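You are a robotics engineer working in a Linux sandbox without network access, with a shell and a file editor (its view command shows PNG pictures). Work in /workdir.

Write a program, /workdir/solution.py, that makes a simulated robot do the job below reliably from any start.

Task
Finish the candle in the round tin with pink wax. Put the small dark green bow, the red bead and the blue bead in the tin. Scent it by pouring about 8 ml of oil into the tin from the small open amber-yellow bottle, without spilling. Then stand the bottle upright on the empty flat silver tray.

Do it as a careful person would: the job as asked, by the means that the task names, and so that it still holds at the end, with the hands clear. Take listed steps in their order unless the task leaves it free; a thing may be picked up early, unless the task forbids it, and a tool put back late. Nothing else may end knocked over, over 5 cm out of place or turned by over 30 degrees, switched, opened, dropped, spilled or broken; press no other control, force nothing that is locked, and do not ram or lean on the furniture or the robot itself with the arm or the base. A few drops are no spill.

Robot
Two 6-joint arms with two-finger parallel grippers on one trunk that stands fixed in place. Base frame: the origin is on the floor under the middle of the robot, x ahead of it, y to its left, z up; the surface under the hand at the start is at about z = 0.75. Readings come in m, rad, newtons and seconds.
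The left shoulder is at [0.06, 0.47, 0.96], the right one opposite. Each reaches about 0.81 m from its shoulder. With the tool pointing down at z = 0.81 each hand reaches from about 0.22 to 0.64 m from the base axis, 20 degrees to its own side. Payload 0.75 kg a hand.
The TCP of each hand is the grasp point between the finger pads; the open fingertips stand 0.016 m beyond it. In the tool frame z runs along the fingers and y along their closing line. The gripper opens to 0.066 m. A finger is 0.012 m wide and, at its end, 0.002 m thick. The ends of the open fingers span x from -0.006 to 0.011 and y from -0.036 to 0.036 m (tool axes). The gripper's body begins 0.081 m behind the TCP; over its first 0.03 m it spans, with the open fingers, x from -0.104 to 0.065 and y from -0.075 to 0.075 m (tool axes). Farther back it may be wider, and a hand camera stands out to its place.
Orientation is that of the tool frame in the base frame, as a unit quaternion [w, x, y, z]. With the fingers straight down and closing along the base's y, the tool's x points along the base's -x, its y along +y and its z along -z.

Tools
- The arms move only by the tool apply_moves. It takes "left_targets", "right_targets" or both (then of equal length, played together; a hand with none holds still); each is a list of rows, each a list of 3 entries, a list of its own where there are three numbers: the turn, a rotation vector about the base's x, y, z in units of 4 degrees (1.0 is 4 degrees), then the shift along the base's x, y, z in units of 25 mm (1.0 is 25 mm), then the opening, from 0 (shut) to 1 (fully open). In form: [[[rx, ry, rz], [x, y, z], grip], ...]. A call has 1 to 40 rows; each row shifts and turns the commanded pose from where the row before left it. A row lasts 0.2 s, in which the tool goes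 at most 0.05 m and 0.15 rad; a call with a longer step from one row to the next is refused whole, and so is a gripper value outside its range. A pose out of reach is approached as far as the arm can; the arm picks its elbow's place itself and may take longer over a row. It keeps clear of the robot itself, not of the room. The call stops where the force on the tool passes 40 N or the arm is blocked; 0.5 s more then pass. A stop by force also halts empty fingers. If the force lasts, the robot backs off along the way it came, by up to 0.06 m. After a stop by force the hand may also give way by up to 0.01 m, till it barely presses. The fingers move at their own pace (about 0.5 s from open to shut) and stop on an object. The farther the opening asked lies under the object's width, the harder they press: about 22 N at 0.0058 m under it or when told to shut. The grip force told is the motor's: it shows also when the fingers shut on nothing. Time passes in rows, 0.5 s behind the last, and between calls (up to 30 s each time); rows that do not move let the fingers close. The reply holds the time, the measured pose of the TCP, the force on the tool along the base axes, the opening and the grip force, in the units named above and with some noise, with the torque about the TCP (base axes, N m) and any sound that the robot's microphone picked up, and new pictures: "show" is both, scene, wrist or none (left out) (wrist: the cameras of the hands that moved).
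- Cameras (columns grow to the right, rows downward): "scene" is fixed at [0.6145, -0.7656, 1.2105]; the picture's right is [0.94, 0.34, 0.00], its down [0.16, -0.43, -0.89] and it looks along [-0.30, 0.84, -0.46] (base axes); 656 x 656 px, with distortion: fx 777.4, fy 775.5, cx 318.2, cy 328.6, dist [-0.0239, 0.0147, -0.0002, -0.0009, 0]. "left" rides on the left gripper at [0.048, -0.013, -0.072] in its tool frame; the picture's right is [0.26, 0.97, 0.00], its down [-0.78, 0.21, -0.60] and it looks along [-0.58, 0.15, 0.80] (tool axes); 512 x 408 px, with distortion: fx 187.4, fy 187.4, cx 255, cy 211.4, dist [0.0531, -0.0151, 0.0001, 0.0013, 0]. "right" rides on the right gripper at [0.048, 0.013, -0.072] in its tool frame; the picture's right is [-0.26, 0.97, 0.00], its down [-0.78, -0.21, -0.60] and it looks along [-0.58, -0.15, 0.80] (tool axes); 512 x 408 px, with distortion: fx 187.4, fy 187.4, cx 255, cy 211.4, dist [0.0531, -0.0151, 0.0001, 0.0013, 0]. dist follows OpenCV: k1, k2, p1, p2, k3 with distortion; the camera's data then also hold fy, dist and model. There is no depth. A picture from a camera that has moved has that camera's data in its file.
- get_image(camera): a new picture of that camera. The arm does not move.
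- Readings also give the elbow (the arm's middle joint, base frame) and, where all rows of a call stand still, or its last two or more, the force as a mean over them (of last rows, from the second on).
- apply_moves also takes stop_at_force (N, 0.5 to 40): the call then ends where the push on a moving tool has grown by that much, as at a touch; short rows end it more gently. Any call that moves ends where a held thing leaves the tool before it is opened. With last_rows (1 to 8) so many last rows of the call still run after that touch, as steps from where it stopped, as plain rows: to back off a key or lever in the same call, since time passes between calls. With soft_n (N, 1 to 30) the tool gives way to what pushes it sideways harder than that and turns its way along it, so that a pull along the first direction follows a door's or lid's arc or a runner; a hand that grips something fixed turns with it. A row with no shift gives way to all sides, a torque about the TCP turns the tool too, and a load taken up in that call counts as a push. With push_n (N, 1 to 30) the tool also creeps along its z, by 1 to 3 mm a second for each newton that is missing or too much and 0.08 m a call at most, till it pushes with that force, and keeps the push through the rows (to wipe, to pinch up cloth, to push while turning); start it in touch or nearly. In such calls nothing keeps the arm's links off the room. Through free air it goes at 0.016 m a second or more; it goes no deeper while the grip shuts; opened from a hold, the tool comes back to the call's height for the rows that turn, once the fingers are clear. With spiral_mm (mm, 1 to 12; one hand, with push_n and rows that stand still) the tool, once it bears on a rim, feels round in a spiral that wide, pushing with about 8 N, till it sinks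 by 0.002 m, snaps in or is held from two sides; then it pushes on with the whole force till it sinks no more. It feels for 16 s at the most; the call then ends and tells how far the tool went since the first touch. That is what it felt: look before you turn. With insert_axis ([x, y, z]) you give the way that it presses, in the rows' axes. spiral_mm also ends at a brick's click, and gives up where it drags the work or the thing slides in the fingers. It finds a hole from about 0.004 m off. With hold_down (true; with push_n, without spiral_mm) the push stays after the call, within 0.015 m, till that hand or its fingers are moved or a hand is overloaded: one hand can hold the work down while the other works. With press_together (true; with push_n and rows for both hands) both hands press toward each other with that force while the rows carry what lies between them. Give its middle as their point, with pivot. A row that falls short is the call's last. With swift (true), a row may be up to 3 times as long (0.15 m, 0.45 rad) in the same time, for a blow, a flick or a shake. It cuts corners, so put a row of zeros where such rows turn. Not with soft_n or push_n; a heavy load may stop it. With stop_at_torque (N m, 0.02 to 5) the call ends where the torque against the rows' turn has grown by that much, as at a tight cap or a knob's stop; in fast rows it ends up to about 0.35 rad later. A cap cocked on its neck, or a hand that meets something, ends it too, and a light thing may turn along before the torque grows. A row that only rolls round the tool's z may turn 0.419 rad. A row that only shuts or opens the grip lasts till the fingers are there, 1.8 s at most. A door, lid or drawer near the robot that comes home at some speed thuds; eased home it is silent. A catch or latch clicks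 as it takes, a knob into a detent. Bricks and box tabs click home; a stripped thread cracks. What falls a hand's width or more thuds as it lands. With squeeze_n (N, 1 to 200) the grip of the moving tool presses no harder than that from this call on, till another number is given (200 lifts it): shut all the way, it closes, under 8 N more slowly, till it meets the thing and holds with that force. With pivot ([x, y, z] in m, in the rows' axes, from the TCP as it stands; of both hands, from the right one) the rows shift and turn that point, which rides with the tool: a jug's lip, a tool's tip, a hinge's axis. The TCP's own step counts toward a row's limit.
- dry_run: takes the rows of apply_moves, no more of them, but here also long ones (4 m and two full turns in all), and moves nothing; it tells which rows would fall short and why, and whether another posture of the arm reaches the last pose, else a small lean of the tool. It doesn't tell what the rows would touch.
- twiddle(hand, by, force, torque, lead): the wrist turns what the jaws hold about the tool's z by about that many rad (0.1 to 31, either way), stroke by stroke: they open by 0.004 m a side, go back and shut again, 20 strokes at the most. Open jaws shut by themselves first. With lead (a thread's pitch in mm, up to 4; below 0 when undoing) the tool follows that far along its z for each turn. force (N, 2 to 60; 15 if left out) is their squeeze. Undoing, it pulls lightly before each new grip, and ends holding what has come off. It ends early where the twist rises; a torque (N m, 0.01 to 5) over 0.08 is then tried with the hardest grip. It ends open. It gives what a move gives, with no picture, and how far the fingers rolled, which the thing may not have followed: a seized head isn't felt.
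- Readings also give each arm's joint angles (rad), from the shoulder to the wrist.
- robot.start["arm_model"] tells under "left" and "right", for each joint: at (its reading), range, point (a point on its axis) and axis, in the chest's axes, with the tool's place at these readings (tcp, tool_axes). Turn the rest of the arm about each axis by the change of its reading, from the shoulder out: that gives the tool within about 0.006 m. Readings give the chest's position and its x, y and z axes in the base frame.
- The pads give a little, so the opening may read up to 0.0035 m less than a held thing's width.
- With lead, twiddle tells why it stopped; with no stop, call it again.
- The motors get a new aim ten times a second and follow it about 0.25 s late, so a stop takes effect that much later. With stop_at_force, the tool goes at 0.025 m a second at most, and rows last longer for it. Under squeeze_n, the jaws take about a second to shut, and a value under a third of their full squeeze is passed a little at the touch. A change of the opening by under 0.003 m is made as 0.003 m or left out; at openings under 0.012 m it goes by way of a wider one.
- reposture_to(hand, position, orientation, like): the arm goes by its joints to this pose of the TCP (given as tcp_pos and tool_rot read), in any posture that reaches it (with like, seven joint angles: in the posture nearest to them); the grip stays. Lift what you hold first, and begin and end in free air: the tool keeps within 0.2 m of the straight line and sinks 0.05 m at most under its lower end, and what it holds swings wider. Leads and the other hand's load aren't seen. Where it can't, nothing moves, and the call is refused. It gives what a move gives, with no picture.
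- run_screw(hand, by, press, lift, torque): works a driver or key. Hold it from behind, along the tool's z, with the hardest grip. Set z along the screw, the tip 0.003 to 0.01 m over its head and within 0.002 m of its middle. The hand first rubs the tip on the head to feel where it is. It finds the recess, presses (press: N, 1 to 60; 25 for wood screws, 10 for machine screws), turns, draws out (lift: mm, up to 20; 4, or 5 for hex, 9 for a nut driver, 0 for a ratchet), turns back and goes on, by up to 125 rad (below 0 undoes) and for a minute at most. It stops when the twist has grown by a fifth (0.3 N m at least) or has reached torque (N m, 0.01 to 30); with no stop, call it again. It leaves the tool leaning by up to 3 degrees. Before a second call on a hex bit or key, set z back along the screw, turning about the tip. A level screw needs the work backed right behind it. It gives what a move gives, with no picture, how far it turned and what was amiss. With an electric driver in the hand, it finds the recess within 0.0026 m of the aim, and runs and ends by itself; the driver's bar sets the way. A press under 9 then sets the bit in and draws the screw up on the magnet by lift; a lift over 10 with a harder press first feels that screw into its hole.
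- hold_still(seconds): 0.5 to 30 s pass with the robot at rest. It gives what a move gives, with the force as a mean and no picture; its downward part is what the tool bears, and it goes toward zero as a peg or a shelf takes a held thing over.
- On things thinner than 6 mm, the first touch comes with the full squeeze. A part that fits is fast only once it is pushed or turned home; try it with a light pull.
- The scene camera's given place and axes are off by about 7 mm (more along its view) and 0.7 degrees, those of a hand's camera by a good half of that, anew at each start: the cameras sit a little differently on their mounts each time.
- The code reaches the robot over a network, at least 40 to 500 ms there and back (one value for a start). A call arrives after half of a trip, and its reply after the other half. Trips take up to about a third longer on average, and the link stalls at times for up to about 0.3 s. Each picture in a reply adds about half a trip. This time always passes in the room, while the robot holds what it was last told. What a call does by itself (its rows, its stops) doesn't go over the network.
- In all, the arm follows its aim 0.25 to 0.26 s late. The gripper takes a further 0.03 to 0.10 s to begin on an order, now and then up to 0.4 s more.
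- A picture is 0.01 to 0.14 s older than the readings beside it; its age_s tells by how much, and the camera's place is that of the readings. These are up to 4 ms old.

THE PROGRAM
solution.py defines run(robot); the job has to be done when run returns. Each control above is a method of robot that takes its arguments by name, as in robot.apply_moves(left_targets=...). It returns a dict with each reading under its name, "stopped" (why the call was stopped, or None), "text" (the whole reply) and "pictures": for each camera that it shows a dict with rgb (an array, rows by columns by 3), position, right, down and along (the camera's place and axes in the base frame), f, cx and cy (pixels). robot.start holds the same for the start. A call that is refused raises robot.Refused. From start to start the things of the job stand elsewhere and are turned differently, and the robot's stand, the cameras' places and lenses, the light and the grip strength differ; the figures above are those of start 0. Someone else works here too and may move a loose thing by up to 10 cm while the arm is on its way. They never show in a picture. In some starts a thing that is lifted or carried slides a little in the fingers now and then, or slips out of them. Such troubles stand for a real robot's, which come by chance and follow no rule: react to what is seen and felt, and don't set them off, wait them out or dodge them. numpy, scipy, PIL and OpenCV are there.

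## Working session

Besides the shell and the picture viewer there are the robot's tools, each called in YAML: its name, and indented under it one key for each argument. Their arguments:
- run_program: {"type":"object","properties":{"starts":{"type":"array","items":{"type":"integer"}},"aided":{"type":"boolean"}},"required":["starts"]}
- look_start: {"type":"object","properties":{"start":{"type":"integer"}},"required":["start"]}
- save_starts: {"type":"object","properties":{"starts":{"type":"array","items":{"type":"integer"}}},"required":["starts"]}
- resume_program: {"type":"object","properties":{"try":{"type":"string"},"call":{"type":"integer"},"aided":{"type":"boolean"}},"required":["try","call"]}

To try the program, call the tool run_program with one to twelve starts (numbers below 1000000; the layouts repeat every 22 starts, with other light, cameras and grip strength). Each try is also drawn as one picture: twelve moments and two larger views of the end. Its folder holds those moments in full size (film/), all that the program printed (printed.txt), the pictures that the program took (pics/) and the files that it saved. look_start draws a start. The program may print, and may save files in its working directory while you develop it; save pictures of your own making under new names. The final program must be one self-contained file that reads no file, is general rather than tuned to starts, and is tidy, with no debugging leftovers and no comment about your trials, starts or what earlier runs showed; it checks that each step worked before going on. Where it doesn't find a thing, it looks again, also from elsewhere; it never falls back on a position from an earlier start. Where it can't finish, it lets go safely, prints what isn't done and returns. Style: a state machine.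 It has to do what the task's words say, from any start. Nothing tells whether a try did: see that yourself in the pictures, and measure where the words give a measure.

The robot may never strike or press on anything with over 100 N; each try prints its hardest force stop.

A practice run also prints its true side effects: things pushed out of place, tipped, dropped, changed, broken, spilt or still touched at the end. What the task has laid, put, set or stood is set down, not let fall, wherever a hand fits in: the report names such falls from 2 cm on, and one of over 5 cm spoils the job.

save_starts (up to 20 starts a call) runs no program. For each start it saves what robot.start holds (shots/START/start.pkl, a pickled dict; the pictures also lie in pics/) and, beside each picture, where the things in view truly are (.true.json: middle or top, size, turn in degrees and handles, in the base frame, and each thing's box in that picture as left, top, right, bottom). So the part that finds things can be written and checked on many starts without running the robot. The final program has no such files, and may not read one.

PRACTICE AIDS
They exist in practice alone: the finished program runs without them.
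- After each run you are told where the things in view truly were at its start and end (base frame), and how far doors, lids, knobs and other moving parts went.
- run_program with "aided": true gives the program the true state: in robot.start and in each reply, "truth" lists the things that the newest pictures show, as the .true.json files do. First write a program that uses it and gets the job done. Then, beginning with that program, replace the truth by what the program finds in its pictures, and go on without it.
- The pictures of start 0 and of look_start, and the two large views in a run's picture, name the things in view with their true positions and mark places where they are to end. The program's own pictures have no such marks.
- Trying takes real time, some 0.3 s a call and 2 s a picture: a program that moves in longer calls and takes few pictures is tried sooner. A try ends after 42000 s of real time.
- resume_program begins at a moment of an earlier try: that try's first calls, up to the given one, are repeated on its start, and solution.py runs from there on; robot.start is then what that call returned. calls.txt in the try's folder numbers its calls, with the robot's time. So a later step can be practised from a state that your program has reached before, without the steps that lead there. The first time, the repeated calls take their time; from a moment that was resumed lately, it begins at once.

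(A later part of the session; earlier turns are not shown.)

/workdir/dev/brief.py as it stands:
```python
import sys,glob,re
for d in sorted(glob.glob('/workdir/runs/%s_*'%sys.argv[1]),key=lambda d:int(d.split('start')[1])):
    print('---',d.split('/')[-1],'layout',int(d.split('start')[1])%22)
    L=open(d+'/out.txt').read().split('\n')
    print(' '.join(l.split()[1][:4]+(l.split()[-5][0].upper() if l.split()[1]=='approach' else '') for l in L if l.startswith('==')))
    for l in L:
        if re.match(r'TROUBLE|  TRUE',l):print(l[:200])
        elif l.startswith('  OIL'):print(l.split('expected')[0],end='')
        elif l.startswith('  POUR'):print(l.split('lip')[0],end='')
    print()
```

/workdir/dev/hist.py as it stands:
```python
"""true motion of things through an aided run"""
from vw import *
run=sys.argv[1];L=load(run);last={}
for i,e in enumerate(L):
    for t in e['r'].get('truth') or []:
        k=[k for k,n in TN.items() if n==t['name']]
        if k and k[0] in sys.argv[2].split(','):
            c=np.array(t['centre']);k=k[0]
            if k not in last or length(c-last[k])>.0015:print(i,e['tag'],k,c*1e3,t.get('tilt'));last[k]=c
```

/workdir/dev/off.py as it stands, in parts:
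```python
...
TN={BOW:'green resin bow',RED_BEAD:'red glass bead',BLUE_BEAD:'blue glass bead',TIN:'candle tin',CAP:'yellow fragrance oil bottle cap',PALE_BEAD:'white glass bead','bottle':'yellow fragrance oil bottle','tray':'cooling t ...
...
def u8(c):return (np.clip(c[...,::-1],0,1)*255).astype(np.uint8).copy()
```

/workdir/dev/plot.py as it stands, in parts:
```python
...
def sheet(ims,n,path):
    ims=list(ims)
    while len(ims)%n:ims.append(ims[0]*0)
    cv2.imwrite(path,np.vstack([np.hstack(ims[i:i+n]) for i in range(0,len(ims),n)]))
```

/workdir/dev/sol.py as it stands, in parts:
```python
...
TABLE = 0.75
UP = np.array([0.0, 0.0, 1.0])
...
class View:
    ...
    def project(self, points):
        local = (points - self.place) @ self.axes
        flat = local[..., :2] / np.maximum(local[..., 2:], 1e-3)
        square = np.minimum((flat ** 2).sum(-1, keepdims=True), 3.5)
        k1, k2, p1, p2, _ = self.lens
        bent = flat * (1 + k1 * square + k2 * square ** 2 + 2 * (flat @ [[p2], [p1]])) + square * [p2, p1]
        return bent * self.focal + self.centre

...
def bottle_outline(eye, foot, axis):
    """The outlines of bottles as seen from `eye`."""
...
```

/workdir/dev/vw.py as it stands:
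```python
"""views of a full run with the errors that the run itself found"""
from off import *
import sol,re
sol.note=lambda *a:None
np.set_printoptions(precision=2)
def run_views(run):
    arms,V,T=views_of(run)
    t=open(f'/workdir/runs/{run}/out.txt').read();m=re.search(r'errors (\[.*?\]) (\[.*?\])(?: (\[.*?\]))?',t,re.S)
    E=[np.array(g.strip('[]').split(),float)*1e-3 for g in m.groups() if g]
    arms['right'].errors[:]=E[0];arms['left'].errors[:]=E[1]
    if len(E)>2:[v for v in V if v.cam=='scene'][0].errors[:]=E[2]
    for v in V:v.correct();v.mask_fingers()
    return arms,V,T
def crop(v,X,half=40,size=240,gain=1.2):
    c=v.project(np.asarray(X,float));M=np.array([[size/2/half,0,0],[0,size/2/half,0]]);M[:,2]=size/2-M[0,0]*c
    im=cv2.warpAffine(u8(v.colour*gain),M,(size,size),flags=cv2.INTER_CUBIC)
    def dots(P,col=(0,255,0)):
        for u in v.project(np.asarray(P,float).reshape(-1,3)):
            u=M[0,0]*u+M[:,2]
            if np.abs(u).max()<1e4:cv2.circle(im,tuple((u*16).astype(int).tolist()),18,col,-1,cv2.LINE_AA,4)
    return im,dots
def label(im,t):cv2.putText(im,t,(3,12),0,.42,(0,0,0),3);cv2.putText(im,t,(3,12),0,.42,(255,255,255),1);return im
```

run_program:
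  starts: [60,61,62,63,64,65,54,55]
  aided: true

```text
start 60: the program ran to its end; ended at 602 s after 342 calls; force stops 0; side effects: none; picture: runs/017_start60/film.png
truly, at the start (base frame, m): green resin bow middle [0.366, -0.166, 0.752], turned -166.0 degrees; candle tin middle [0.422, -0.105, 0.763], turned 35.0 degrees; red glass bead middle [0.442, -0.215, 0.757], turned 138.0 degrees; blue glass bead middle [0.581, -0.082, 0.757], turned 137.0 degrees; yellow fragrance oil bottle middle [0.372, 0.0, 0.783], turned -4.0 degrees; cooling tray middle [0.415, 0.17, 0.756], turned -17.0 degrees; white glass bead middle [0.43, -0.26, 0.757], turned -90.0 degrees; yellow fragrance oil bottle cap middle [0.31, -0.04, 0.757], turned -90.0 degrees; steel stirring spoon middle [0.628, 0.061, 0.858], turned 28.0 degrees; hot plate dial middle [0.575, 0.029, 0.778], turned to 0.0 degrees (shut 0.0, open 243.0); steel melting pot middle [0.619, 0.079, 0.85], turned -97.0 degrees; tweezers leaf middle [0.605, -0.349, 0.755], turned to -0.0 degrees (shut 6.0, open 0.0); hot plate middle [0.66, 0.066, 0.785], turned -91.0 degrees; steel tweezers middle [0.618, -0.358, 0.754], turned 1.0 degrees; blue socket button middle [0.626, 0.292, 0.781], slid to -0.0 (shut 0.0, open 0.003); hot plate plug middle [0.662, 0.27, 0.791], turned -95.0 degrees
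truly, at the end (base frame, m): candle tin middle [0.426, -0.104, 0.763], turned 30.0 degrees; red glass bead middle [0.414, -0.104, 0.761], turned -142.0 degrees; blue glass bead middle [0.425, -0.089, 0.761], turned 10.0 degrees; yellow fragrance oil bottle middle [0.42, 0.172, 0.787], turned -44.0 degrees; cooling tray middle [0.415, 0.17, 0.756], turned -17.0 degrees; white glass bead middle [0.43, -0.26, 0.757], turned -90.0 degrees; glue gun plug middle [0.563, 0.533, 0.757], turned -70.0 degrees; steel tweezers middle [0.618, -0.358, 0.754], turned 1.0 degrees; tweezers leaf middle [0.605, -0.349, 0.755], turned to -0.0 degrees (shut 6.0, open 0.0); green socket button middle [0.635, 0.404, 0.781], slid to -0.0 (shut 0.0, open 0.003); red socket button middle [0.64, 0.461, 0.781], slid to -0.0 (shut 0.0, open 0.003); glue gun cord middle [0.626, 0.423, 0.763]; yellow socket button middle [0.631, 0.349, 0.781], slid to -0.0 (shut 0.0, open 0.003); orange socket button middle [0.644, 0.517, 0.781], slid to -0.0 (shut 0.0, open 0.003); blue socket button middle [0.626, 0.292, 0.781], slid to -0.0 (shut 0.0, open 0.003); power strip middle [0.654, 0.408, 0.765], turned -95.0 degrees
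truly, parts that move: hot plate dial turns from 0 (shut) to 243 (open) degrees: 0 at the start, 0 to 0 on the way, 0 at the end; tweezers leaf turns from 6 (shut) to 0 (open) degrees: -0 at the start, -0 to -0 on the way, -0 at the end; blue socket button slides from 0 (shut) to 3 (open) mm: -0 at the start, -0 to -0 on the way, -0 at the end; yellow socket button slides from 0 (shut) to 3 (open) mm: -0 at the start, -0 to -0 on the way, -0 at the end; green socket button slides from 0 (shut) to 3 (open) mm: -0 at the start, -0 to -0 on the way, -0 at the end; orange socket button slides from 0 (shut) to 3 (open) mm: -0 at the start, -0 to -0 on the way, -0 at the end; red socket button slides from 0 (shut) to 3 (open) mm: -0 at the start, -0 to -0 on the way, -0 at the end; kitchen scale tare button slides from 0 (shut) to 2 (open) mm: -0 at the start, -0 to -0 on the way, -0 at the end
nip: the blue bead is not in the hand
nip: the blue bead is not in the hand
grasp: the bottle is not between the fingers
7.9 ml of 8 ml of oil are poured

start 61: the program ran to its end; ended at 812 s after 400 calls; force stops 0; side effects: none; picture: runs/017_start61/film.png
truly, at the start (base frame, m): green resin bow middle [0.384, -0.289, 0.752], turned 176.0 degrees; candle tin middle [0.587, -0.189, 0.763], turned -11.0 degrees; red glass bead middle [0.317, -0.228, 0.757], turned -132.0 degrees; blue glass bead middle [0.574, -0.286, 0.757], turned -35.0 degrees; yellow fragrance oil bottle middle [0.568, -0.06, 0.783], turned 11.0 degrees; cooling tray middle [0.474, 0.094, 0.756], turned 88.0 degrees; yellow fragrance oil bottle cap middle [0.36, -0.09, 0.757], turned -90.0 degrees; white glass bead middle [0.48, -0.31, 0.757], turned -90.0 degrees; tweezers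 leaf middle [0.655, -0.4, 0.755], turned to -0.0 degrees (shut 6.0, open 0.0); steel tweezers middle [0.668, -0.408, 0.754], turned 1.0 degrees; hot plate dial middle [0.625, -0.021, 0.778], turned to 0.0 degrees (shut 0.0, open 243.0); steel stirring spoon middle [0.678, 0.011, 0.858], turned 28.0 degrees; steel melting pot middle [0.669, 0.029, 0.85], turned -97.0 degrees; curled wax shaving middle [0.709, -0.424, 0.751], turned -42.0 degrees; curled wax shaving middle [0.724, -0.373, 0.751], turned 78.0 degrees; curled wax shaving middle [0.728, -0.385, 0.751], turned 53.0 degrees
truly, at the end (base frame, m): green resin bow middle [0.599, -0.186, 0.756], turned 148.0 degrees; candle tin middle [0.588, -0.19, 0.763], turned -14.0 degrees; red glass bead middle [0.581, -0.184, 0.761], turned 137.0 degrees; blue glass bead middle [0.581, -0.203, 0.761], turned -35.0 degrees; yellow fragrance oil bottle middle [0.43, 0.099, 0.787], turned 27.0 degrees; cooling tray middle [0.474, 0.094, 0.756], turned 88.0 degrees; white glass bead middle [0.48, -0.31, 0.757], turned -90.0 degrees; steel tweezers middle [0.668, -0.408, 0.754], turned 1.0 degrees; tweezers leaf middle [0.655, -0.4, 0.755], turned to -0.0 degrees (shut 6.0, open 0.0); yellow fragrance oil bottle cap middle [0.36, -0.09, 0.757], turned -90.0 degrees
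truly, parts that move: tweezers leaf turns from 6 (shut) to 0 (open) degrees: -0 at the start, -0 to -0 on the way, -0 at the end; hot plate dial turns from 0 (shut) to 243 (open) degrees: 0 at the start, 0 to 0 on the way, 0 at the end; blue socket button slides from 0 (shut) to 3 (open) mm: -0 at the start, -0 to -0 on the way, -0 at the end; yellow socket button slides from 0 (shut) to 3 (open) mm: -0 at the start, -0 to -0 on the way, -0 at the end; green socket button slides from 0 (shut) to 3 (open) mm: -0 at the start, -0 to -0 on the way, -0 at the end; red socket button slides from 0 (shut) to 3 (open) mm: -0 at the start, -0 to -0 on the way, -0 at the end
grasp: the bottle is not between the fingers
grasp: the bottle is not between the fingers
grasp: the bottle is not between the fingers
grasp: the bottle is not between the fingers
8.4 ml of 8 ml of oil are poured

start 62: the program ran to its end; ended at 326 s after 198 calls; force stops 0; side effects: none; picture: runs/017_start62/film.png
truly, at the start (base frame, m): green resin bow middle [0.376, -0.289, 0.752], turned 40.0 degrees; candle tin middle [0.542, -0.12, 0.763], turned -38.0 degrees; red glass bead middle [0.254, -0.19, 0.757], turned 42.0 degrees; blue glass bead middle [0.402, -0.149, 0.757], turned -180.0 degrees; yellow fragrance oil bottle middle [0.442, 0.042, 0.783], turned 41.0 degrees; cooling tray middle [0.457, 0.197, 0.756], turned 56.0 degrees; white glass bead middle [0.48, -0.26, 0.757], turned -90.0 degrees; yellow fragrance oil bottle cap middle [0.36, -0.04, 0.757], turned -90.0 degrees; tweezers leaf middle [0.655, -0.349, 0.755], turned to -0.0 degrees (shut 6.0, open 0.0); steel tweezers middle [0.668, -0.358, 0.754], turned 1.0 degrees; hot plate dial middle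 [0.625, 0.029, 0.778], turned to 0.0 degrees (shut 0.0, open 243.0); steel stirring spoon middle [0.678, 0.061, 0.858], turned 28.0 degrees
truly, at the end (base frame, m): candle tin middle [0.541, -0.12, 0.763], turned -38.0 degrees; blue glass bead middle [0.529, -0.115, 0.761], turned -78.0 degrees; yellow fragrance oil bottle middle [0.462, 0.194, 0.787], turned 85.0 degrees; cooling tray middle [0.457, 0.197, 0.756], turned 56.0 degrees; white glass bead middle [0.48, -0.26, 0.757], turned -90.0 degrees; glue gun plug middle [0.613, 0.533, 0.757], turned -70.0 degrees
truly, parts that move: tweezers leaf turns from 6 (shut) to 0 (open) degrees: -0 at the start, -0 to -0 on the way, -0 at the end; hot plate dial turns from 0 (shut) to 243 (open) degrees: 0 at the start, 0 to 0 on the way, 0 at the end; blue socket button slides from 0 (shut) to 3 (open) mm: -0 at the start, -0 to -0 on the way, -0 at the end; yellow socket button slides from 0 (shut) to 3 (open) mm: -0 at the start, -0 to -0 on the way, -0 at the end; green socket button slides from 0 (shut) to 3 (open) mm: -0 at the start, -0 to -0 on the way, -0 at the end; red socket button slides from 0 (shut) to 3 (open) mm: -0 at the start, -0 to -0 on the way, -0 at the end
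7.5 ml of 8 ml of oil are poured

start 63: the program ran to its end; ended at 338 s after 178 calls; force stops 0; side effects: none; picture: runs/017_start63/film.png
truly, at the start (base frame, m): green resin bow middle [0.453, -0.216, 0.752], turned -25.0 degrees; candle tin middle [0.523, -0.135, 0.763], turned -20.0 degrees; red glass bead middle [0.384, -0.238, 0.757], turned -16.0 degrees; blue glass bead middle [0.612, -0.324, 0.757], turned -40.0 degrees; yellow fragrance oil bottle middle [0.494, -0.043, 0.783], turned 32.0 degrees; cooling tray middle [0.37, 0.274, 0.756], turned 125.0 degrees; yellow fragrance oil bottle cap middle [0.36, -0.09, 0.757], turned -90.0 degrees; hot plate dial middle [0.625, -0.021, 0.778], turned to 0.0 degrees (shut 0.0, open 243.0); white glass bead middle [0.48, -0.31, 0.757], turned -90.0 degrees; steel stirring spoon middle [0.678, 0.011, 0.858], turned 28.0 degrees; steel melting pot middle [0.669, 0.029, 0.85], turned -97.0 degrees; hot plate middle [0.71, 0.016, 0.785], turned -91.0 degrees; tweezers leaf middle [0.655, -0.4, 0.755], turned to -0.0 degrees (shut 6.0, open 0.0); steel tweezers middle [0.668, -0.408, 0.754], turned 1.0 degrees; blue socket button middle [0.676, 0.242, 0.781], slid to -0.0 (shut 0.0, open 0.003); hot plate plug middle [0.712, 0.22, 0.791], turned -95.0 degrees
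truly, at the end (base frame, m): candle tin middle [0.525, -0.137, 0.763], turned -16.0 degrees; red glass bead middle [0.513, -0.134, 0.761], turned -116.0 degrees; blue glass bead middle [0.52, -0.15, 0.761], turned -14.0 degrees; yellow fragrance oil bottle middle [0.374, 0.277, 0.787], turned 91.0 degrees; cooling tray middle [0.37, 0.274, 0.756], turned 125.0 degrees; white glass bead middle [0.48, -0.31, 0.757], turned -90.0 degrees; glue gun plug middle [0.613, 0.482, 0.757], turned -70.0 degrees; kitchen scale tare button middle [0.539, 0.725, 0.769], slid to -0.0 (shut 0.0, open 0.002); steel tweezers middle [0.668, -0.408, 0.754], turned 1.0 degrees; tweezers leaf middle [0.655, -0.4, 0.755], turned to -0.0 degrees (shut 6.0, open 0.0); yellow fragrance oil bottle cap middle [0.36, -0.09, 0.757], turned -90.0 degrees; red socket button middle [0.69, 0.411, 0.781], slid to -0.0 (shut 0.0, open 0.003)
truly, parts that move: hot plate dial turns from 0 (shut) to 243 (open) degrees: 0 at the start, 0 to 0 on the way, 0 at the end; tweezers leaf turns from 6 (shut) to 0 (open) degrees: -0 at the start, -0 to -0 on the way, -0 at the end; blue socket button slides from 0 (shut) to 3 (open) mm: -0 at the start, -0 to -0 on the way, -0 at the end; green socket button slides from 0 (shut) to 3 (open) mm: -0 at the start, -0 to -0 on the way, -0 at the end; yellow socket button slides from 0 (shut) to 3 (open) mm: -0 at the start, -0 to -0 on the way, -0 at the end; red socket button slides from 0 (shut) to 3 (open) mm: -0 at the start, -0 to -0 on the way, -0 at the end; orange socket button slides from 0 (shut) to 3 (open) mm: -0 at the start, -0 to -0 on the way, -0 at the end; kitchen scale tare button slides from 0 (shut) to 2 (open) mm: -0 at the start, -0 to -0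 on the way, -0 at the end
7.5 ml of 8 ml of oil are poured

start 64: the program ran to its end; ended at 299 s after 180 calls; force stops 0; side effects: none; picture: runs/017_start64/film.png
truly, at the start (base frame, m): green resin bow middle [0.534, -0.217, 0.752], turned 160.0 degrees; candle tin middle [0.516, -0.06, 0.763], turned 149.0 degrees; red glass bead middle [0.342, -0.239, 0.757], turned 46.0 degrees; blue glass bead middle [0.602, -0.198, 0.757], turned 117.0 degrees; yellow fragrance oil bottle middle [0.526, 0.041, 0.783], turned -99.0 degrees; cooling tray middle [0.473, 0.316, 0.756], turned 42.0 degrees; yellow fragrance oil bottle cap middle [0.41, -0.04, 0.757], turned -90.0 degrees; white glass bead middle [0.53, -0.26, 0.757], turned -90.0 degrees
truly, at the end (base frame, m): candle tin middle [0.519, -0.06, 0.763], turned 156.0 degrees; red glass bead middle [0.507, -0.069, 0.761], turned 18.0 degrees; yellow fragrance oil bottle middle [0.473, 0.319, 0.787], turned -1.0 degrees; cooling tray middle [0.473, 0.316, 0.756], turned 42.0 degrees; white glass bead middle [0.53, -0.26, 0.757], turned -90.0 degrees
truly, parts that move: blue socket button slides from 0 (shut) to 3 (open) mm: -0 at the start, -0 to -0 on the way, -0 at the end; yellow socket button slides from 0 (shut) to 3 (open) mm: -0 at the start, -0 to -0 on the way, -0 at the end; hot plate dial turns from 0 (shut) to 243 (open) degrees: 0 at the start, 0 to 0 on the way, 0 at the end; green socket button slides from 0 (shut) to 3 (open) mm: -0 at the start, -0 to -0 on the way, -0 at the end; tweezers leaf turns from 6 (shut) to 0 (open) degrees: -0 at the start, -0 to -0 on the way, -0 at the end; red socket button slides from 0 (shut) to 3 (open) mm: -0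 at the start, -0 to -0 on the way, -0 at the end; orange socket button slides from 0 (shut) to 3 (open) mm: -0 at the start, -0 to -0 on the way, -0 at the end
8.2 ml of 8 ml of oil are poured

start 65: the program ran to its end; ended at 399 s after 248 calls; force stops 1, the hardest at 40 N; side effects: none; picture: runs/017_start65/film.png
truly, at the start (base frame, m): green resin bow middle [0.34, -0.2, 0.752], turned 115.0 degrees; candle tin middle [0.496, -0.1, 0.763], turned -43.0 degrees; red glass bead middle [0.419, -0.003, 0.757], turned 165.0 degrees; blue glass bead middle [0.571, -0.247, 0.757], turned -138.0 degrees; yellow fragrance oil bottle middle [0.552, -0.021, 0.783], turned 36.0 degrees; cooling tray middle [0.327, 0.209, 0.756], turned 15.0 degrees; yellow fragrance oil bottle cap middle [0.36, -0.04, 0.757], turned -90.0 degrees; white glass bead middle [0.48, -0.26, 0.757], turned -90.0 degrees; hot plate dial middle [0.625, 0.029, 0.778], turned to 0.0 degrees (shut 0.0, open 243.0); steel stirring spoon middle [0.678, 0.061, 0.858], turned 28.0 degrees; steel melting pot middle [0.669, 0.079, 0.85], turned -97.0 degrees; hot plate middle [0.71, 0.066, 0.785], turned -91.0 degrees; tweezers leaf middle [0.655, -0.35, 0.755], turned to -0.0 degrees (shut 6.0, open 0.0); blue socket button middle [0.676, 0.292, 0.781], slid to -0.0 (shut 0.0, open 0.003); steel tweezers middle [0.668, -0.358, 0.754], turned 1.0 degrees; hot plate plug middle [0.712, 0.27, 0.791], turned -95.0 degrees
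truly, at the end (base frame, m): green resin bow middle [0.498, -0.09, 0.758], turned 84.0 degrees; candle tin middle [0.496, -0.1, 0.763], turned -44.0 degrees; red glass bead middle [0.495, -0.113, 0.761], turned -171.0 degrees; blue glass bead middle [0.484, -0.101, 0.761], turned 156.0 degrees; yellow fragrance oil bottle middle [0.534, -0.249, 0.783], turned -8.0 degrees; cooling tray middle [0.327, 0.209, 0.756], turned 15.0 degrees; white glass bead middle [0.48, -0.26, 0.757], turned -90.0 degrees; steel tweezers middle [0.668, -0.358, 0.754], turned 1.0 degrees
truly, parts that move: hot plate dial turns from 0 (shut) to 243 (open) degrees: 0 at the start, 0 to 0 on the way, 0 at the end; tweezers leaf turns from 6 (shut) to 0 (open) degrees: -0 at the start, -0 to -0 on the way, -0 at the end; blue socket button slides from 0 (shut) to 3 (open) mm: -0 at the start, -0 to -0 on the way, -0 at the end; yellow socket button slides from 0 (shut) to 3 (open) mm: -0 at the start, -0 to -0 on the way, -0 at the end; green socket button slides from 0 (shut) to 3 (open) mm: -0 at the start, -0 to -0 on the way, -0 at the end
nip: the right arm stopped: stopped in row 1 (right hand): the force on the tool passed its limit at 40 N (the readings are from after the stop); the commanded pose is now the measured one
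stand: there is no free way for the right arm
stand: there is no free way for the right arm
stand: there is no free way for the right arm
stand: there is no free way for the right arm
stand: there is no free way for the right arm
stand: there is no free way for the right arm
stand: there is no free way for the right arm
stand: there is no free way for the right arm
stand: there is no free way for the right arm
8.2 ml of 8 ml of oil are poured
not done: the bottle does not stand on the tray

start 54: the program ran to its end; ended at 449 s after 264 calls; force stops 0; side effects: none; picture: runs/017_start54/film.png
truly, at the start (base frame, m): green resin bow middle [0.502, -0.058, 0.752], turned -20.0 degrees; candle tin middle [0.395, -0.064, 0.763], turned 143.0 degrees; red glass bead middle [0.263, -0.097, 0.757], turned -137.0 degrees; blue glass bead middle [0.554, -0.204, 0.757], turned 3.0 degrees; yellow fragrance oil bottle middle [0.451, 0.098, 0.783], turned -108.0 degrees; cooling tray middle [0.425, 0.275, 0.756], turned -82.0 degrees; yellow fragrance oil bottle cap middle [0.31, 0.01, 0.757], turned -90.0 degrees; white glass bead middle [0.43, -0.21, 0.757], turned -90.0 degrees; hot plate dial middle [0.575, 0.079, 0.778], turned to 0.0 degrees (shut 0.0, open 243.0); steel stirring spoon middle [0.628, 0.111, 0.858], turned 28.0 degrees; steel melting pot middle [0.619, 0.129, 0.85], turned -97.0 degrees; tweezers leaf middle [0.605, -0.3, 0.755], turned to -0.0 degrees (shut 6.0, open 0.0); steel tweezers middle [0.618, -0.308, 0.754], turned 1.0 degrees; hot plate middle [0.66, 0.116, 0.785], turned -91.0 degrees; blue socket button middle [0.626, 0.342, 0.781], slid to -0.0 (shut 0.0, open 0.003); hot plate plug middle [0.662,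 0.32, 0.791], turned -95.0 degrees
truly, at the end (base frame, m): candle tin middle [0.395, -0.064, 0.763], turned 144.0 degrees; red glass bead middle [0.386, -0.064, 0.761], turned -114.0 degrees; blue glass bead middle [0.394, -0.052, 0.761], turned 50.0 degrees; yellow fragrance oil bottle middle [0.427, 0.277, 0.787], turned -55.0 degrees; cooling tray middle [0.425, 0.275, 0.756], turned -82.0 degrees; white glass bead middle [0.43, -0.21, 0.757], turned -90.0 degrees; glue gun plug middle [0.563, 0.582, 0.757], turned -70.0 degrees; yellow socket button middle [0.631, 0.399, 0.781], slid to -0.0 (shut 0.0, open 0.003); green socket button middle [0.635, 0.454, 0.781], slid to -0.0 (shut 0.0, open 0.003); glue gun cord middle [0.626, 0.473, 0.763]; blue socket button middle [0.626, 0.342, 0.781], slid to -0.0 (shut 0.0, open 0.003); red socket button middle [0.64, 0.511, 0.781], slid to -0.0 (shut 0.0, open 0.003); steel tweezers middle [0.618, -0.308, 0.754], turned 1.0 degrees; tweezers leaf middle [0.605, -0.3, 0.755], turned to -0.0 degrees (shut 6.0, open 0.0); orange socket button middle [0.644, 0.567, 0.781], slid to -0.0 (shut 0.0, open 0.003); power strip middle [0.654, 0.458, 0.765], turned -95.0 degrees
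truly, parts that move: hot plate dial turns from 0 (shut) to 243 (open) degrees: 0 at the start, 0 to 0 on the way, 0 at the end; tweezers leaf turns from 6 (shut) to 0 (open) degrees: -0 at the start, -0 to -0 on the way, -0 at the end; blue socket button slides from 0 (shut) to 3 (open) mm: -0 at the start, -0 to -0 on the way, -0 at the end; yellow socket button slides from 0 (shut) to 3 (open) mm: -0 at the start, -0 to -0 on the way, -0 at the end; green socket button slides from 0 (shut) to 3 (open) mm: -0 at the start, -0 to -0 on the way, -0 at the end; red socket button slides from 0 (shut) to 3 (open) mm: -0 at the start, -0 to -0 on the way, -0 at the end; orange socket button slides from 0 (shut) to 3 (open) mm: -0 at the start, -0 to -0 on the way, -0 at the end
nip: the green bow is not in the hand
9.8 ml of 8 ml of oil are poured

start 55: the program ran to its end; ended at 322 s after 206 calls; force stops 0; side effects: none; picture: runs/017_start55/film.png
truly, at the start (base frame, m): green resin bow middle [0.339, -0.075, 0.752], turned -179.0 degrees; candle tin middle [0.568, -0.003, 0.763], turned -45.0 degrees; red glass bead middle [0.269, -0.066, 0.757], turned 44.0 degrees; blue glass bead middle [0.384, -0.174, 0.757], turned -80.0 degrees; yellow fragrance oil bottle middle [0.461, 0.138, 0.783], turned 101.0 degrees; cooling tray middle [0.356, 0.327, 0.756], turned -129.0 degrees; yellow fragrance oil bottle cap middle [0.36, 0.01, 0.757], turned -90.0 degrees; white glass bead middle [0.48, -0.21, 0.757], turned -90.0 degrees; hot plate dial middle [0.625, 0.079, 0.778], turned to 0.0 degrees (shut 0.0, open 243.0); steel stirring spoon middle [0.678, 0.111, 0.858], turned 28.0 degrees; steel melting pot middle [0.669, 0.129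, 0.85], turned -97.0 degrees
truly, at the end (base frame, m): candle tin middle [0.564, -0.004, 0.763], turned -43.0 degrees; red glass bead middle [0.572, 0.001, 0.761], turned 96.0 degrees; blue glass bead middle [0.565, -0.015, 0.761], turned 43.0 degrees; yellow fragrance oil bottle middle [0.358, 0.327, 0.787], turned 132.0 degrees; cooling tray middle [0.356, 0.327, 0.756], turned -129.0 degrees; white glass bead middle [0.48, -0.21, 0.757], turned -90.0 degrees; glue gun plug middle [0.613, 0.583, 0.757], turned -70.0 degrees; green socket button middle [0.685, 0.454, 0.781], slid to -0.0 (shut 0.0, open 0.003); glue gun cord middle [0.676, 0.473, 0.763]; blue socket button middle [0.676, 0.342, 0.781], slid to -0.0 (shut 0.0, open 0.003)
truly, parts that move: hot plate dial turns from 0 (shut) to 243 (open) degrees: 0 at the start, 0 to 0 on the way, 0 at the end; blue socket button slides from 0 (shut) to 3 (open) mm: -0 at the start, -0 to -0 on the way, -0 at the end; yellow socket button slides from 0 (shut) to 3 (open) mm: -0 at the start, -0 to -0 on the way, -0 at the end; green socket button slides from 0 (shut) to 3 (open) mm: -0 at the start, -0 to -0 on the way, -0 at the end; tweezers leaf turns from 6 (shut) to 0 (open) degrees: -0 at the start, -0 to -0 on the way, -0 at the end; red socket button slides from 0 (shut) to 3 (open) mm: -0 at the start, -0 to -0 on the way, -0 at the end
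8.5 ml of 8 ml of oil are poured
```

```bash
cd /workdir; python3 dev/brief.py 017 | cut -c1-220
```

```text
--- 017_start54 layout 10
surv choo apprR nip reco surv choo apprR nip deli drop choo apprR nip deli drop choo apprR nip deli drop choo apprL gras deli pour pour pour pour pour pour pour stan insp choo park
TROUBLE the green bow is not in the hand
  OIL 10.69 0.93   POUR [88.33 88.23  0.  ] from 10.69 keep 6.69   TRUE tilt 87 lip onward -8.2 aside -4.0 over rim 34.5
  OIL 7.32 0.82   POUR [92.48 92.59 -0.17] from 7.32 keep 2.92   TRUE tilt 92 lip onward -8.6 aside 1.0 over rim 46.0
  OIL 3.58 0.74   POUR [93.88 93.85  0.97] from 3.58 keep 2.73   TRUE tilt 93 lip onward -5.2 aside -3.7 over rim 33.2
  OIL 3.26 0.81   POUR [93.8  93.67  0.88] from 3.26 keep 2.71   TRUE tilt 93 lip onward -8.6 aside 1.0 over rim 45.4
  OIL 3.31 0.61   POUR [94.01 93.5   1.09] from 3.31 keep 2.72   TRUE tilt 94 lip onward -9.9 aside -4.0 over rim 38.5
  OIL 3.55 0.69   POUR [95.14 95.22  2.24] from 3.55 keep 2.73   TRUE tilt 95 lip onward -10.1 aside -5.6 over rim 36.4
  OIL 3.46 0.45   OIL 0.89 0.61 
--- 017_start55 layout 11
surv choo apprR nip deli drop choo apprR nip deli drop choo apprR nip deli drop choo apprL gras deli pour pour pour regr choo apprL gras deli pour pour stan insp choo park
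  OIL 10.77 0.89   POUR [88.23 88.13  0.  ] from 10.77 keep 6.77   TRUE tilt 88 lip onward -4.8 aside -3.7 over rim 45.6
  OIL 6.05 0.92   POUR [91.67 91.63 -0.96] from 6.05 keep 2.94   TRUE tilt 92 lip onward -3.2 aside 1.6 over rim 50.5
  OIL 4.75 0.75   POUR [92.91 92.66  0.19] from 4.75 keep 2.87   TRUE tilt 92 lip onward -3.5 aside 0.5 over rim 44.9
  OIL 2.31 0.66 
--- 017_start60 layout 16
surv choo apprR nip deli drop choo apprR nip deli drop choo apprR nip reco surv choo apprR nip reco surv choo apprR nip deli drop choo apprL gras reco surv choo apprL gras deli pour pour pour pour stan insp choo park
TROUBLE the blue bead is not in the hand
TROUBLE the blue bead is not in the hand
TROUBLE the bottle is not between the fingers
  OIL 10.8 0.88   POUR [88.2  87.96  0.  ] from 10.8 keep 6.8   TRUE tilt 88 lip onward -6.3 aside 5.7 over rim 38.7
  OIL 6.62 0.85   POUR [92.63 92.35  0.08] from 6.62 keep 2.99   TRUE tilt 92 lip onward -6.1 aside 1.0 over rim 37.1
  OIL 3.68 0.8   POUR [93.63 93.6   0.88] from 3.68 keep 2.85   TRUE tilt 93 lip onward -6.8 aside 3.4 over rim 41.4
  OIL 2.91 0.76 
--- 017_start61 layout 17
surv choo apprR nip deli drop choo apprR nip deli drop choo apprR nip deli drop choo apprR gras reco surv choo apprR gras reco surv choo apprR gras reco surv choo apprR gras reco surv choo apprR gras deli pour pour pour 
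TROUBLE the bottle is not between the fingers
TROUBLE the bottle is not between the fingers
TROUBLE the bottle is not between the fingers
TROUBLE the bottle is not between the fingers
  OIL 10.46 0.98   POUR [88.56 88.55  0.  ] from 10.46 keep 6.46   TRUE tilt 88 lip onward -4.1 aside 1.1 over rim 42.3
  OIL 5.59 0.92   POUR [92.2  92.28 -0.87] from 5.59 keep 2.62   TRUE tilt 92 lip onward -2.5 aside -1.5 over rim 38.2
  OIL 2.98 0.86   POUR [93.54 93.14  0.28] from 2.98 keep 2.49   TRUE tilt 91 lip onward -2.8 aside 1.6 over rim 37.7
  OIL 3.16 0.91   POUR [92.66 92.44 -0.59] from 3.16 keep 2.5   TRUE tilt 92 lip onward -3.6 aside 1.5 over rim 38.1
  OIL 2.97 0.88   POUR [92.99 93.1  -0.28] from 2.97 keep 2.49   TRUE tilt 93 lip onward -5.0 aside 1.5 over rim 36.7
  OIL 2.07 0.85 
--- 017_start62 layout 18
surv choo apprR nip deli drop choo apprR nip deli drop choo apprR nip deli drop choo apprR gras deli pour pour pour pour stan hand choo apprL gras deli stan insp choo park
  OIL 10.61 0.93   POUR [88.4  88.27  0.  ] from 10.61 keep 6.61   TRUE tilt 87 lip onward -1.1 aside -3.7 over rim 35.5
  OIL 7.5 0.87   POUR [92.95 92.88  0.22] from 7.5 keep 2.86   TRUE tilt 92 lip onward -3.7 aside -0.6 over rim 35.8
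  OIL 3.33 0.82   POUR [93.85 93.86  0.84] from 3.33 keep 2.65   TRUE tilt 93 lip onward -1.0 aside 2.2 over rim 40.2
  OIL 2.16 0.45   OIL 3.1 0.79 
--- 017_start63 layout 19
surv choo apprR nip deli drop choo apprR nip deli drop choo apprR nip deli drop choo apprR gras deli pour pour pour stan hand choo apprL gras deli stan insp choo park
  OIL 10.74 0.88   POUR [88.27 87.88  0.  ] from 10.74 keep 6.74   TRUE tilt 88 lip onward -6.8 aside -2.2 over rim 44.7
  OIL 6.46 0.84   POUR [91.85 91.63 -0.79] from 6.46 keep 2.93   TRUE tilt 92 lip onward -6.9 aside -0.9 over rim 38.5
  OIL 3.2 0.75 
--- 017_start64 layout 20
surv choo apprR nip deli drop choo apprR nip deli drop choo apprR nip deli drop choo apprL gras deli pour pour pour pour stan insp choo park
  OIL 10.9 0.85   POUR [88.11 88.1   0.  ] from 10.9 keep 6.9   TRUE tilt 89 lip onward 0.4 aside -5.8 over rim 45.6
  OIL 5.89 0.77   POUR [92.21 92.27 -0.28] from 5.89 keep 3.05   TRUE tilt 92 lip onward -1.8 aside -3.5 over rim 44.2
  OIL 3.61 0.76   POUR [93.01 93.08  0.38] from 3.61 keep 2.93   TRUE tilt 93 lip onward -7.6 aside -2.9 over rim 43.7
  OIL 2.7 0.73 
--- 017_start65 layout 21
surv choo apprR nip reco surv choo apprR nip deli drop choo apprR nip deli drop choo apprR nip deli drop choo apprR gras deli pour pour pour pour stan reco deli stan reco deli stan reco deli stan reco deli stan reco deli
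TROUBLE the right arm stopped: stopped in row 1 (right hand): the force on the tool passed its limit at 40 N (the readings are from after the stop); the commanded pose is now the measured one
  OIL 10.56 0.96   POUR [88.46 88.52  0.  ] from 10.56 keep 6.56   TRUE tilt 89 lip onward -2.1 aside 6.2 over rim 39.4
  OIL 6.05 0.81   POUR [92.3  92.26 -0.61] from 6.05 keep 2.73   TRUE tilt 93 lip onward -7.6 aside 3.8 over rim 35.2
  OIL 3.11 0.7   POUR [93.55 93.14  0.43] from 3.11 keep 2.58   TRUE tilt 93 lip onward -7.6 aside 3.4 over rim 31.7
  OIL 2.38 0.65 TROUBLE there is no free way for the right arm
TROUBLE there is no free way for the right arm
TROUBLE there is no free way for the right arm
TROUBLE there is no free way for the right arm
TROUBLE there is no free way for the right arm
TROUBLE there is no free way for the right arm
TROUBLE there is no free way for the right arm
TROUBLE there is no free way for the right arm
TROUBLE there is no free way for the right arm
```

```bash
cd /workdir; grep -v "^  travel.*top 0.9[5-9]\|see .* scene" runs/017_start60/out.txt | grep -B9 -A1 TROUBLE | cut -c1-170; echo ------; grep -B7 TROUBLE runs/017_start61/out.txt | cut -c1-170
```

```text
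  see blue bead right [581.69 -83.96] moved [ 0.39 -0.12] 2.05
== nip blue bead right call 87 cpu 17
  reach [-0.06 -0.05 -1.46]
  see blue bead right [583.34 -83.47] moved [1.66 0.49] 2.1
  reach [1.01 0.11 0.68]
  see blue bead right [583.69 -83.29] moved [0.34 0.18] 2.12
  reach [ 0.66 -0.07  0.68]
  down [2.73 0.89 3.9 ]
  closed 0.0
TROUBLE the blue bead is not in the hand
== recover blue bead right call 96 cpu 17
--
  see blue bead right [580.75 -96.82] moved [-0.2   0.61] 2.1
== nip blue bead right call 138 cpu 25
  reach [ 0.62  0.89 -0.4 ]
  see blue bead right [579.89 -97.93] moved [-0.86 -1.11] 2.13
  reach [-0.72  0.43 -0.11]
  see blue bead right [582.21 -96.53] moved [2.32 1.41] 2.14
  reach [ 0.16 -0.23 -0.63]
  down [2.53 1.58 3.25]
  closed 0.0
TROUBLE the blue bead is not in the hand
== recover blue bead right call 150 cpu 25
--
  travel 6 [ 1.22 -0.08 -0.53] [-0.7   0.62  1.84 -1.63  0.68  2.26] top 0.829
  see bottle left [375.33 -31.48] moved [  0.74 -14.92] 0.59
  travel 4 [ 0.27  1.2  -1.12] [-0.72  0.63  1.8  -1.63  0.66  2.22] top 0.829
  see bottle left [375.02 -28.52] moved [-0.32  2.95] 0.53
== grasp bottle left call 224 cpu 35
  reach [ 0.09 -0.24 -0.15]
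  fit [-0.2   6.12  2.77] 0.4
  reach [ 0.61  0.59 -1.12]
  fit [-2.34 19.5  -0.28] 0.31
TROUBLE the bottle is not between the fingers
== recover bottle left call 229 cpu 35
------
  travel 6 [-0.67  0.43 -0.46] [ 0.83  0.77  1.49 -1.56  0.45  1.91] top 0.832
  see bottle right [597.92 -53.4 ] moved [-6.14  0.09] 0.48
== grasp bottle right call 107 cpu 17
  reach [-0.81 -0.56  0.25]
  fit [-2.58 -3.23  3.66] 0.38
  reach [ 0.91 -0.45 -0.59]
  fit [-7.21 -1.61  4.54] 0.25
TROUBLE the bottle is not between the fingers
--
  travel 6 [-2.42  0.96 -2.99] [ 0.85  0.76  1.52 -1.58  0.47  1.94] top 0.829
  see bottle right [601.26 -54.68] moved [ 6.97 -3.  ] 0.47
== grasp bottle right call 157 cpu 25
  reach [ 0.03  0.01 -1.22]
  fit [-5.45 -2.51  3.28] 0.38
  reach [-0.45  1.39  0.15]
  fit [-7.93 -1.21  5.07] 0.23
TROUBLE the bottle is not between the fingers
--
  travel 7 [-0.06 -1.78 -1.51] [ 0.84  0.76  1.51 -1.56  0.46  1.91] top 0.829
  see bottle right [600.37 -53.19] moved [ 4.39 -0.39] 0.47
== grasp bottle right call 206 cpu 32
  reach [-0.33 -0.47 -0.65]
  fit [-5.14 -3.25  3.65] 0.38
  reach [ 0.88 -0.24  0.77]
  fit [-7.57 -2.17  3.83] 0.24
TROUBLE the bottle is not between the fingers
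--
  travel 4 [-1.05 -0.11 -1.33] [ 0.84  0.76  1.51 -1.57  0.48  1.94] top 0.831
  see bottle right [601.29 -53.37] moved [5.56 0.6 ] 0.46
== grasp bottle right call 268 cpu 39
  reach [-0.09  0.03 -0.64]
  fit [-6.66 -3.76  3.58] 0.39
  reach [ 0.34 -0.26  1.15]
  fit [-6.41 -0.97  3.94] 0.26
TROUBLE the bottle is not between the fingers
```

```bash
cd /workdir/dev; python3 hist.py 017_start60 "bottle,blue bead" 2>&1 | cut -c1-150 | head -50;  python3 hist.py 017_start61 "bottle" 2>&1 | cut -c1-150 | head -30; grep "bottle\|errors" ../runs/017_start61/out.txt | head -24 | cut -c1-250;  grep "bottle\|errors" ../runs/017_start60/out.txt | head -34 | cut -c1-250
```

```text
0  blue bead [581. -82. 757.] 0
0  bottle [372.   0. 783.] 0
96 nip:blue bead blue bead [580. -95. 756.] 107
150 nip:blue bead blue bead [484. -95. 757.] 23
151 recover:blue bead blue bead [481. -94. 757.] 31
204 nip:blue bead blue bead [480. -92. 757.] 37
205 nip:blue bead blue bead [479. -92. 790.] 37
207 drop:blue bead blue bead [ 424. -101.  798.] 44
209 drop:blue bead blue bead [ 423. -103.  796.] 43
210 drop:blue bead blue bead [ 422. -103.  778.] 44
211 drop:blue bead blue bead [ 424. -100.  777.] 44
212 drop:blue bead blue bead [421. -90. 761.] 38
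286 grasp:bottle bottle [372.   0. 827.] 0
291 pour:bottle bottle [372.   0. 829.] 0
292 pour:bottle bottle [ 398. -132.  834.] 0
295 pour:bottle bottle [ 401. -131.  832.] 1
296 pour:bottle bottle [ 399. -128.  824.] 0
297 pour:bottle bottle [ 396. -128.  821.] 1
299 pour:bottle bottle [ 393. -128.  825.] 72
300 pour:bottle bottle [ 393. -129.  827.] 88
301 pour:bottle blue bead [429. -91. 761.] 35
303 pour:bottle bottle [ 396. -126.  828.] 1
304 pour:bottle blue bead [427. -89. 761.] 38
306 pour:bottle bottle [ 396. -126.  830.] 1
308 pour:bottle bottle [ 401. -132.  842.] 2
309 pour:bottle bottle [ 398. -129.  831.] 1
310 pour:bottle bottle [ 400. -130.  828.] 1
311 pour:bottle bottle [ 398. -131.  829.] 76
312 pour:bottle bottle [ 398. -133.  830.] 92
315 pour:bottle bottle [ 400. -128.  825.] 1
321 pour:bottle bottle [ 398. -129.  825.] 1
322 pour:bottle bottle [ 397. -128.  823.] 0
323 pour:bottle bottle [ 397. -129.  827.] 1
324 pour:bottle bottle [ 396. -130.  832.] 79
326 pour:bottle bottle [ 396. -131.  834.] 93
328 pour:bottle bottle [ 397. -127.  832.] 1
330 pour:bottle bottle [ 398. -127.  834.] 2
332 stand:bottle blue bead [425. -89. 761.] 38
332 stand:bottle bottle [425. 170. 841.] 3
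335 stand:bottle bottle [416. 175. 793.] 2
336 stand:bottle bottle [420. 172. 788.] 1
0  bottle [568. -60. 783.] 0
326 grasp:bottle bottle [568. -62. 784.] 0
327 grasp:bottle bottle [569. -62. 827.] 0
330 pour:bottle bottle [568. -63. 828.] 0
333 pour:bottle bottle [ 601. -222.  832.] 1
337 pour:bottle bottle [ 602. -222.  828.] 1
338 pour:bottle bottle [ 604. -224.  831.] 74
342 pour:bottle bottle [ 605. -220.  830.] 2
348 pour:bottle bottle [ 605. -219.  827.] 1
349 pour:bottle bottle [ 607. -220.  830.] 77
353 pour:bottle bottle [ 607. -216.  828.] 1
356 pour:bottle bottle [ 606. -217.  827.] 1
359 pour:bottle bottle [ 603. -219.  827.] 2
360 pour:bottle bottle [ 602. -223.  827.] 80
361 pour:bottle bottle [ 603. -223.  829.] 91
364 pour:bottle bottle [ 602. -220.  830.] 3
370 pour:bottle bottle [ 602. -220.  827.] 1
371 pour:bottle bottle [ 604. -223.  829.] 80
375 pour:bottle bottle [ 605. -220.  828.] 1
381 pour:bottle bottle [ 606. -223.  829.] 81
382 pour:bottle bottle [ 606. -225.  828.] 93
385 pour:bottle bottle [ 606. -220.  827.] 1
389 stand:bottle bottle [425.  95. 829.] 1
392 stand:bottle bottle [428.  95. 794.] 1
393 stand:bottle bottle [430.  98. 788.] 1
  errors [ -5.6   -6.68   4.53  23.39 -23.31  43.72  -1.37   1.5   -0.19  -0.11   3.2    1.87   1.37   2.67  -3.44] [-16.23  -2.85   7.33  47.78 -33.91 -28.76  -1.19   0.7    0.81  -7.99  -2.5   -1.7    3.28  -5.13  -0.36] [-3.64 -4.57 -4.36  3.69 -3
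  see bottle left [571.87 -56.92] moved False 0.61
  see bottle scene [570.26 -57.05] moved [-1.6  -0.13] 0.7
  see bottle scene [570.24 -57.01] moved [-1.62 -0.09] 0.7
  see bottle scene [570.23 -57.06] moved [-1.64 -0.14] 0.69
  see bottle scene [570.28 -57.07] moved [-1.59 -0.15] 0.7
  see bottle scene [570.23 -57.06] moved [-1.64 -0.14] 0.7
  see bottle scene [570.25 -57.08] moved [-1.62 -0.16] 0.7
  see bottle scene [570.29 -57.07] moved [-1.57 -0.15] 0.7
== approach bottle right call 103 cpu 16
  see bottle right [604.06 -53.49] moved [32.19  3.43] 0.48
  see bottle right [597.92 -53.4 ] moved [-6.14  0.09] 0.48
== grasp bottle right call 107 cpu 17
TROUBLE the bottle is not between the fingers
== recover bottle right call 113 cpu 17
== survey bottle right call 116 cpu 17
  see bottle left [571.7  -56.96] moved False 0.62
== choose bottle right call 152 cpu 24
  see bottle scene [570.27 -57.04] moved [-1.43 -0.08] 0.69
== approach bottle right call 153 cpu 24
  see bottle right [594.29 -51.68] moved [22.59  5.28] 0.51
  see bottle right [601.26 -54.68] moved [ 6.97 -3.  ] 0.47
== grasp bottle right call 157 cpu 25
TROUBLE the bottle is not between the fingers
  errors [-18.65 -10.08  10.02  48.67  26.97  39.15   2.21  -3.33   0.43  -0.49   3.7    3.38   5.5    2.31  -3.47] [ 10.6    6.69  -7.21 -49.48  -5.1   38.89  -0.36   3.56   4.16   0.65  -1.22  -0.93  -0.47  -2.01   1.53] [-1.92 -1.21  1.75 -2.65 -0
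  see bottle left [371.37  -0.76] moved False 0.65
  see bottle scene [371.19  -0.4 ] moved [-0.18  0.36] 0.82
  see bottle scene [371.08  -0.53] moved [-0.3   0.23] 0.82
  see bottle scene [371.24  -0.44] moved [-0.13  0.32] 0.82
  see bottle scene [370.95  -0.64] moved [-0.42  0.12] 0.81
  see bottle scene [371.25  -0.43] moved [-0.12  0.33] 0.82
  see bottle left [371.23  -0.73] moved False 0.64
  see bottle scene [371.18  -0.52] moved [-0.04  0.2 ] 0.83
  see bottle left [371.07  -0.51] moved False 0.64
  see bottle scene [371.2   -0.37] moved [0.13 0.14] 0.82
  see bottle scene [371.29  -0.49] moved [0.22 0.02] 0.82
  see bottle scene [371.17  -0.52] moved [ 0.1  -0.01] 0.82
== approach bottle left call 217 cpu 34
  see bottle left [374.59 -16.55] moved [  3.52 -16.04] 0.71
  see bottle left [375.33 -31.48] moved [  0.74 -14.92] 0.59
  see bottle left [375.02 -28.52] moved [-0.32  2.95] 0.53
== grasp bottle left call 224 cpu 35
TROUBLE the bottle is not between the fingers
== recover bottle left call 229 cpu 35
== survey bottle left call 232 cpu 35
  see bottle left [371.46  -0.48] moved False 0.64
== choose bottle right call 269 cpu 41
  see bottle scene [371.13  -0.43] moved [-0.33  0.05] 0.82
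== approach bottle left call 270 cpu 41
  see bottle left [371.07  -5.21] moved [-0.39 -4.73] 0.73
== grasp bottle left call 273 cpu 41
== deliver bottle left call 287 cpu 42
== pour bottle left call 288 cpu 43
== pour bottle left call 303 cpu 45
== pour bottle left call 315 cpu 47
== pour bottle left call 328 cpu 48
== stand bottle left call 331 cpu 48
== inspect bottle left call 338 cpu 50
```

```bash
cd /workdir/dev; cat > g1.py <<'E'
from vw import *
ims=[]
for run,lo,hi in(('017_start60',218,230),('017_start61',104,112)):
    arms,V,T=run_views(run)
    for v in V:
        if v.arm and lo<=v.i<=hi:
            t={t['name']:t for t in v.truth or []}.get(TN['bottle']);im=u8(v.colour*1.1)
            if t:
                for u in v.project(bottle_outline(v.place,np.r_[t['centre'][:2],TABLE][None],UP[None])[0]):cv2.circle(im,tuple(u.astype(int).tolist()),1,(0,255,0),-1)
            ims.append(label(im,f'{run} {v.i} {t and t["centre"]}'))
sheet(ims,3,'/workdir/viz/a.png')
E
python3 g1.py
```

```text
(no output)
```

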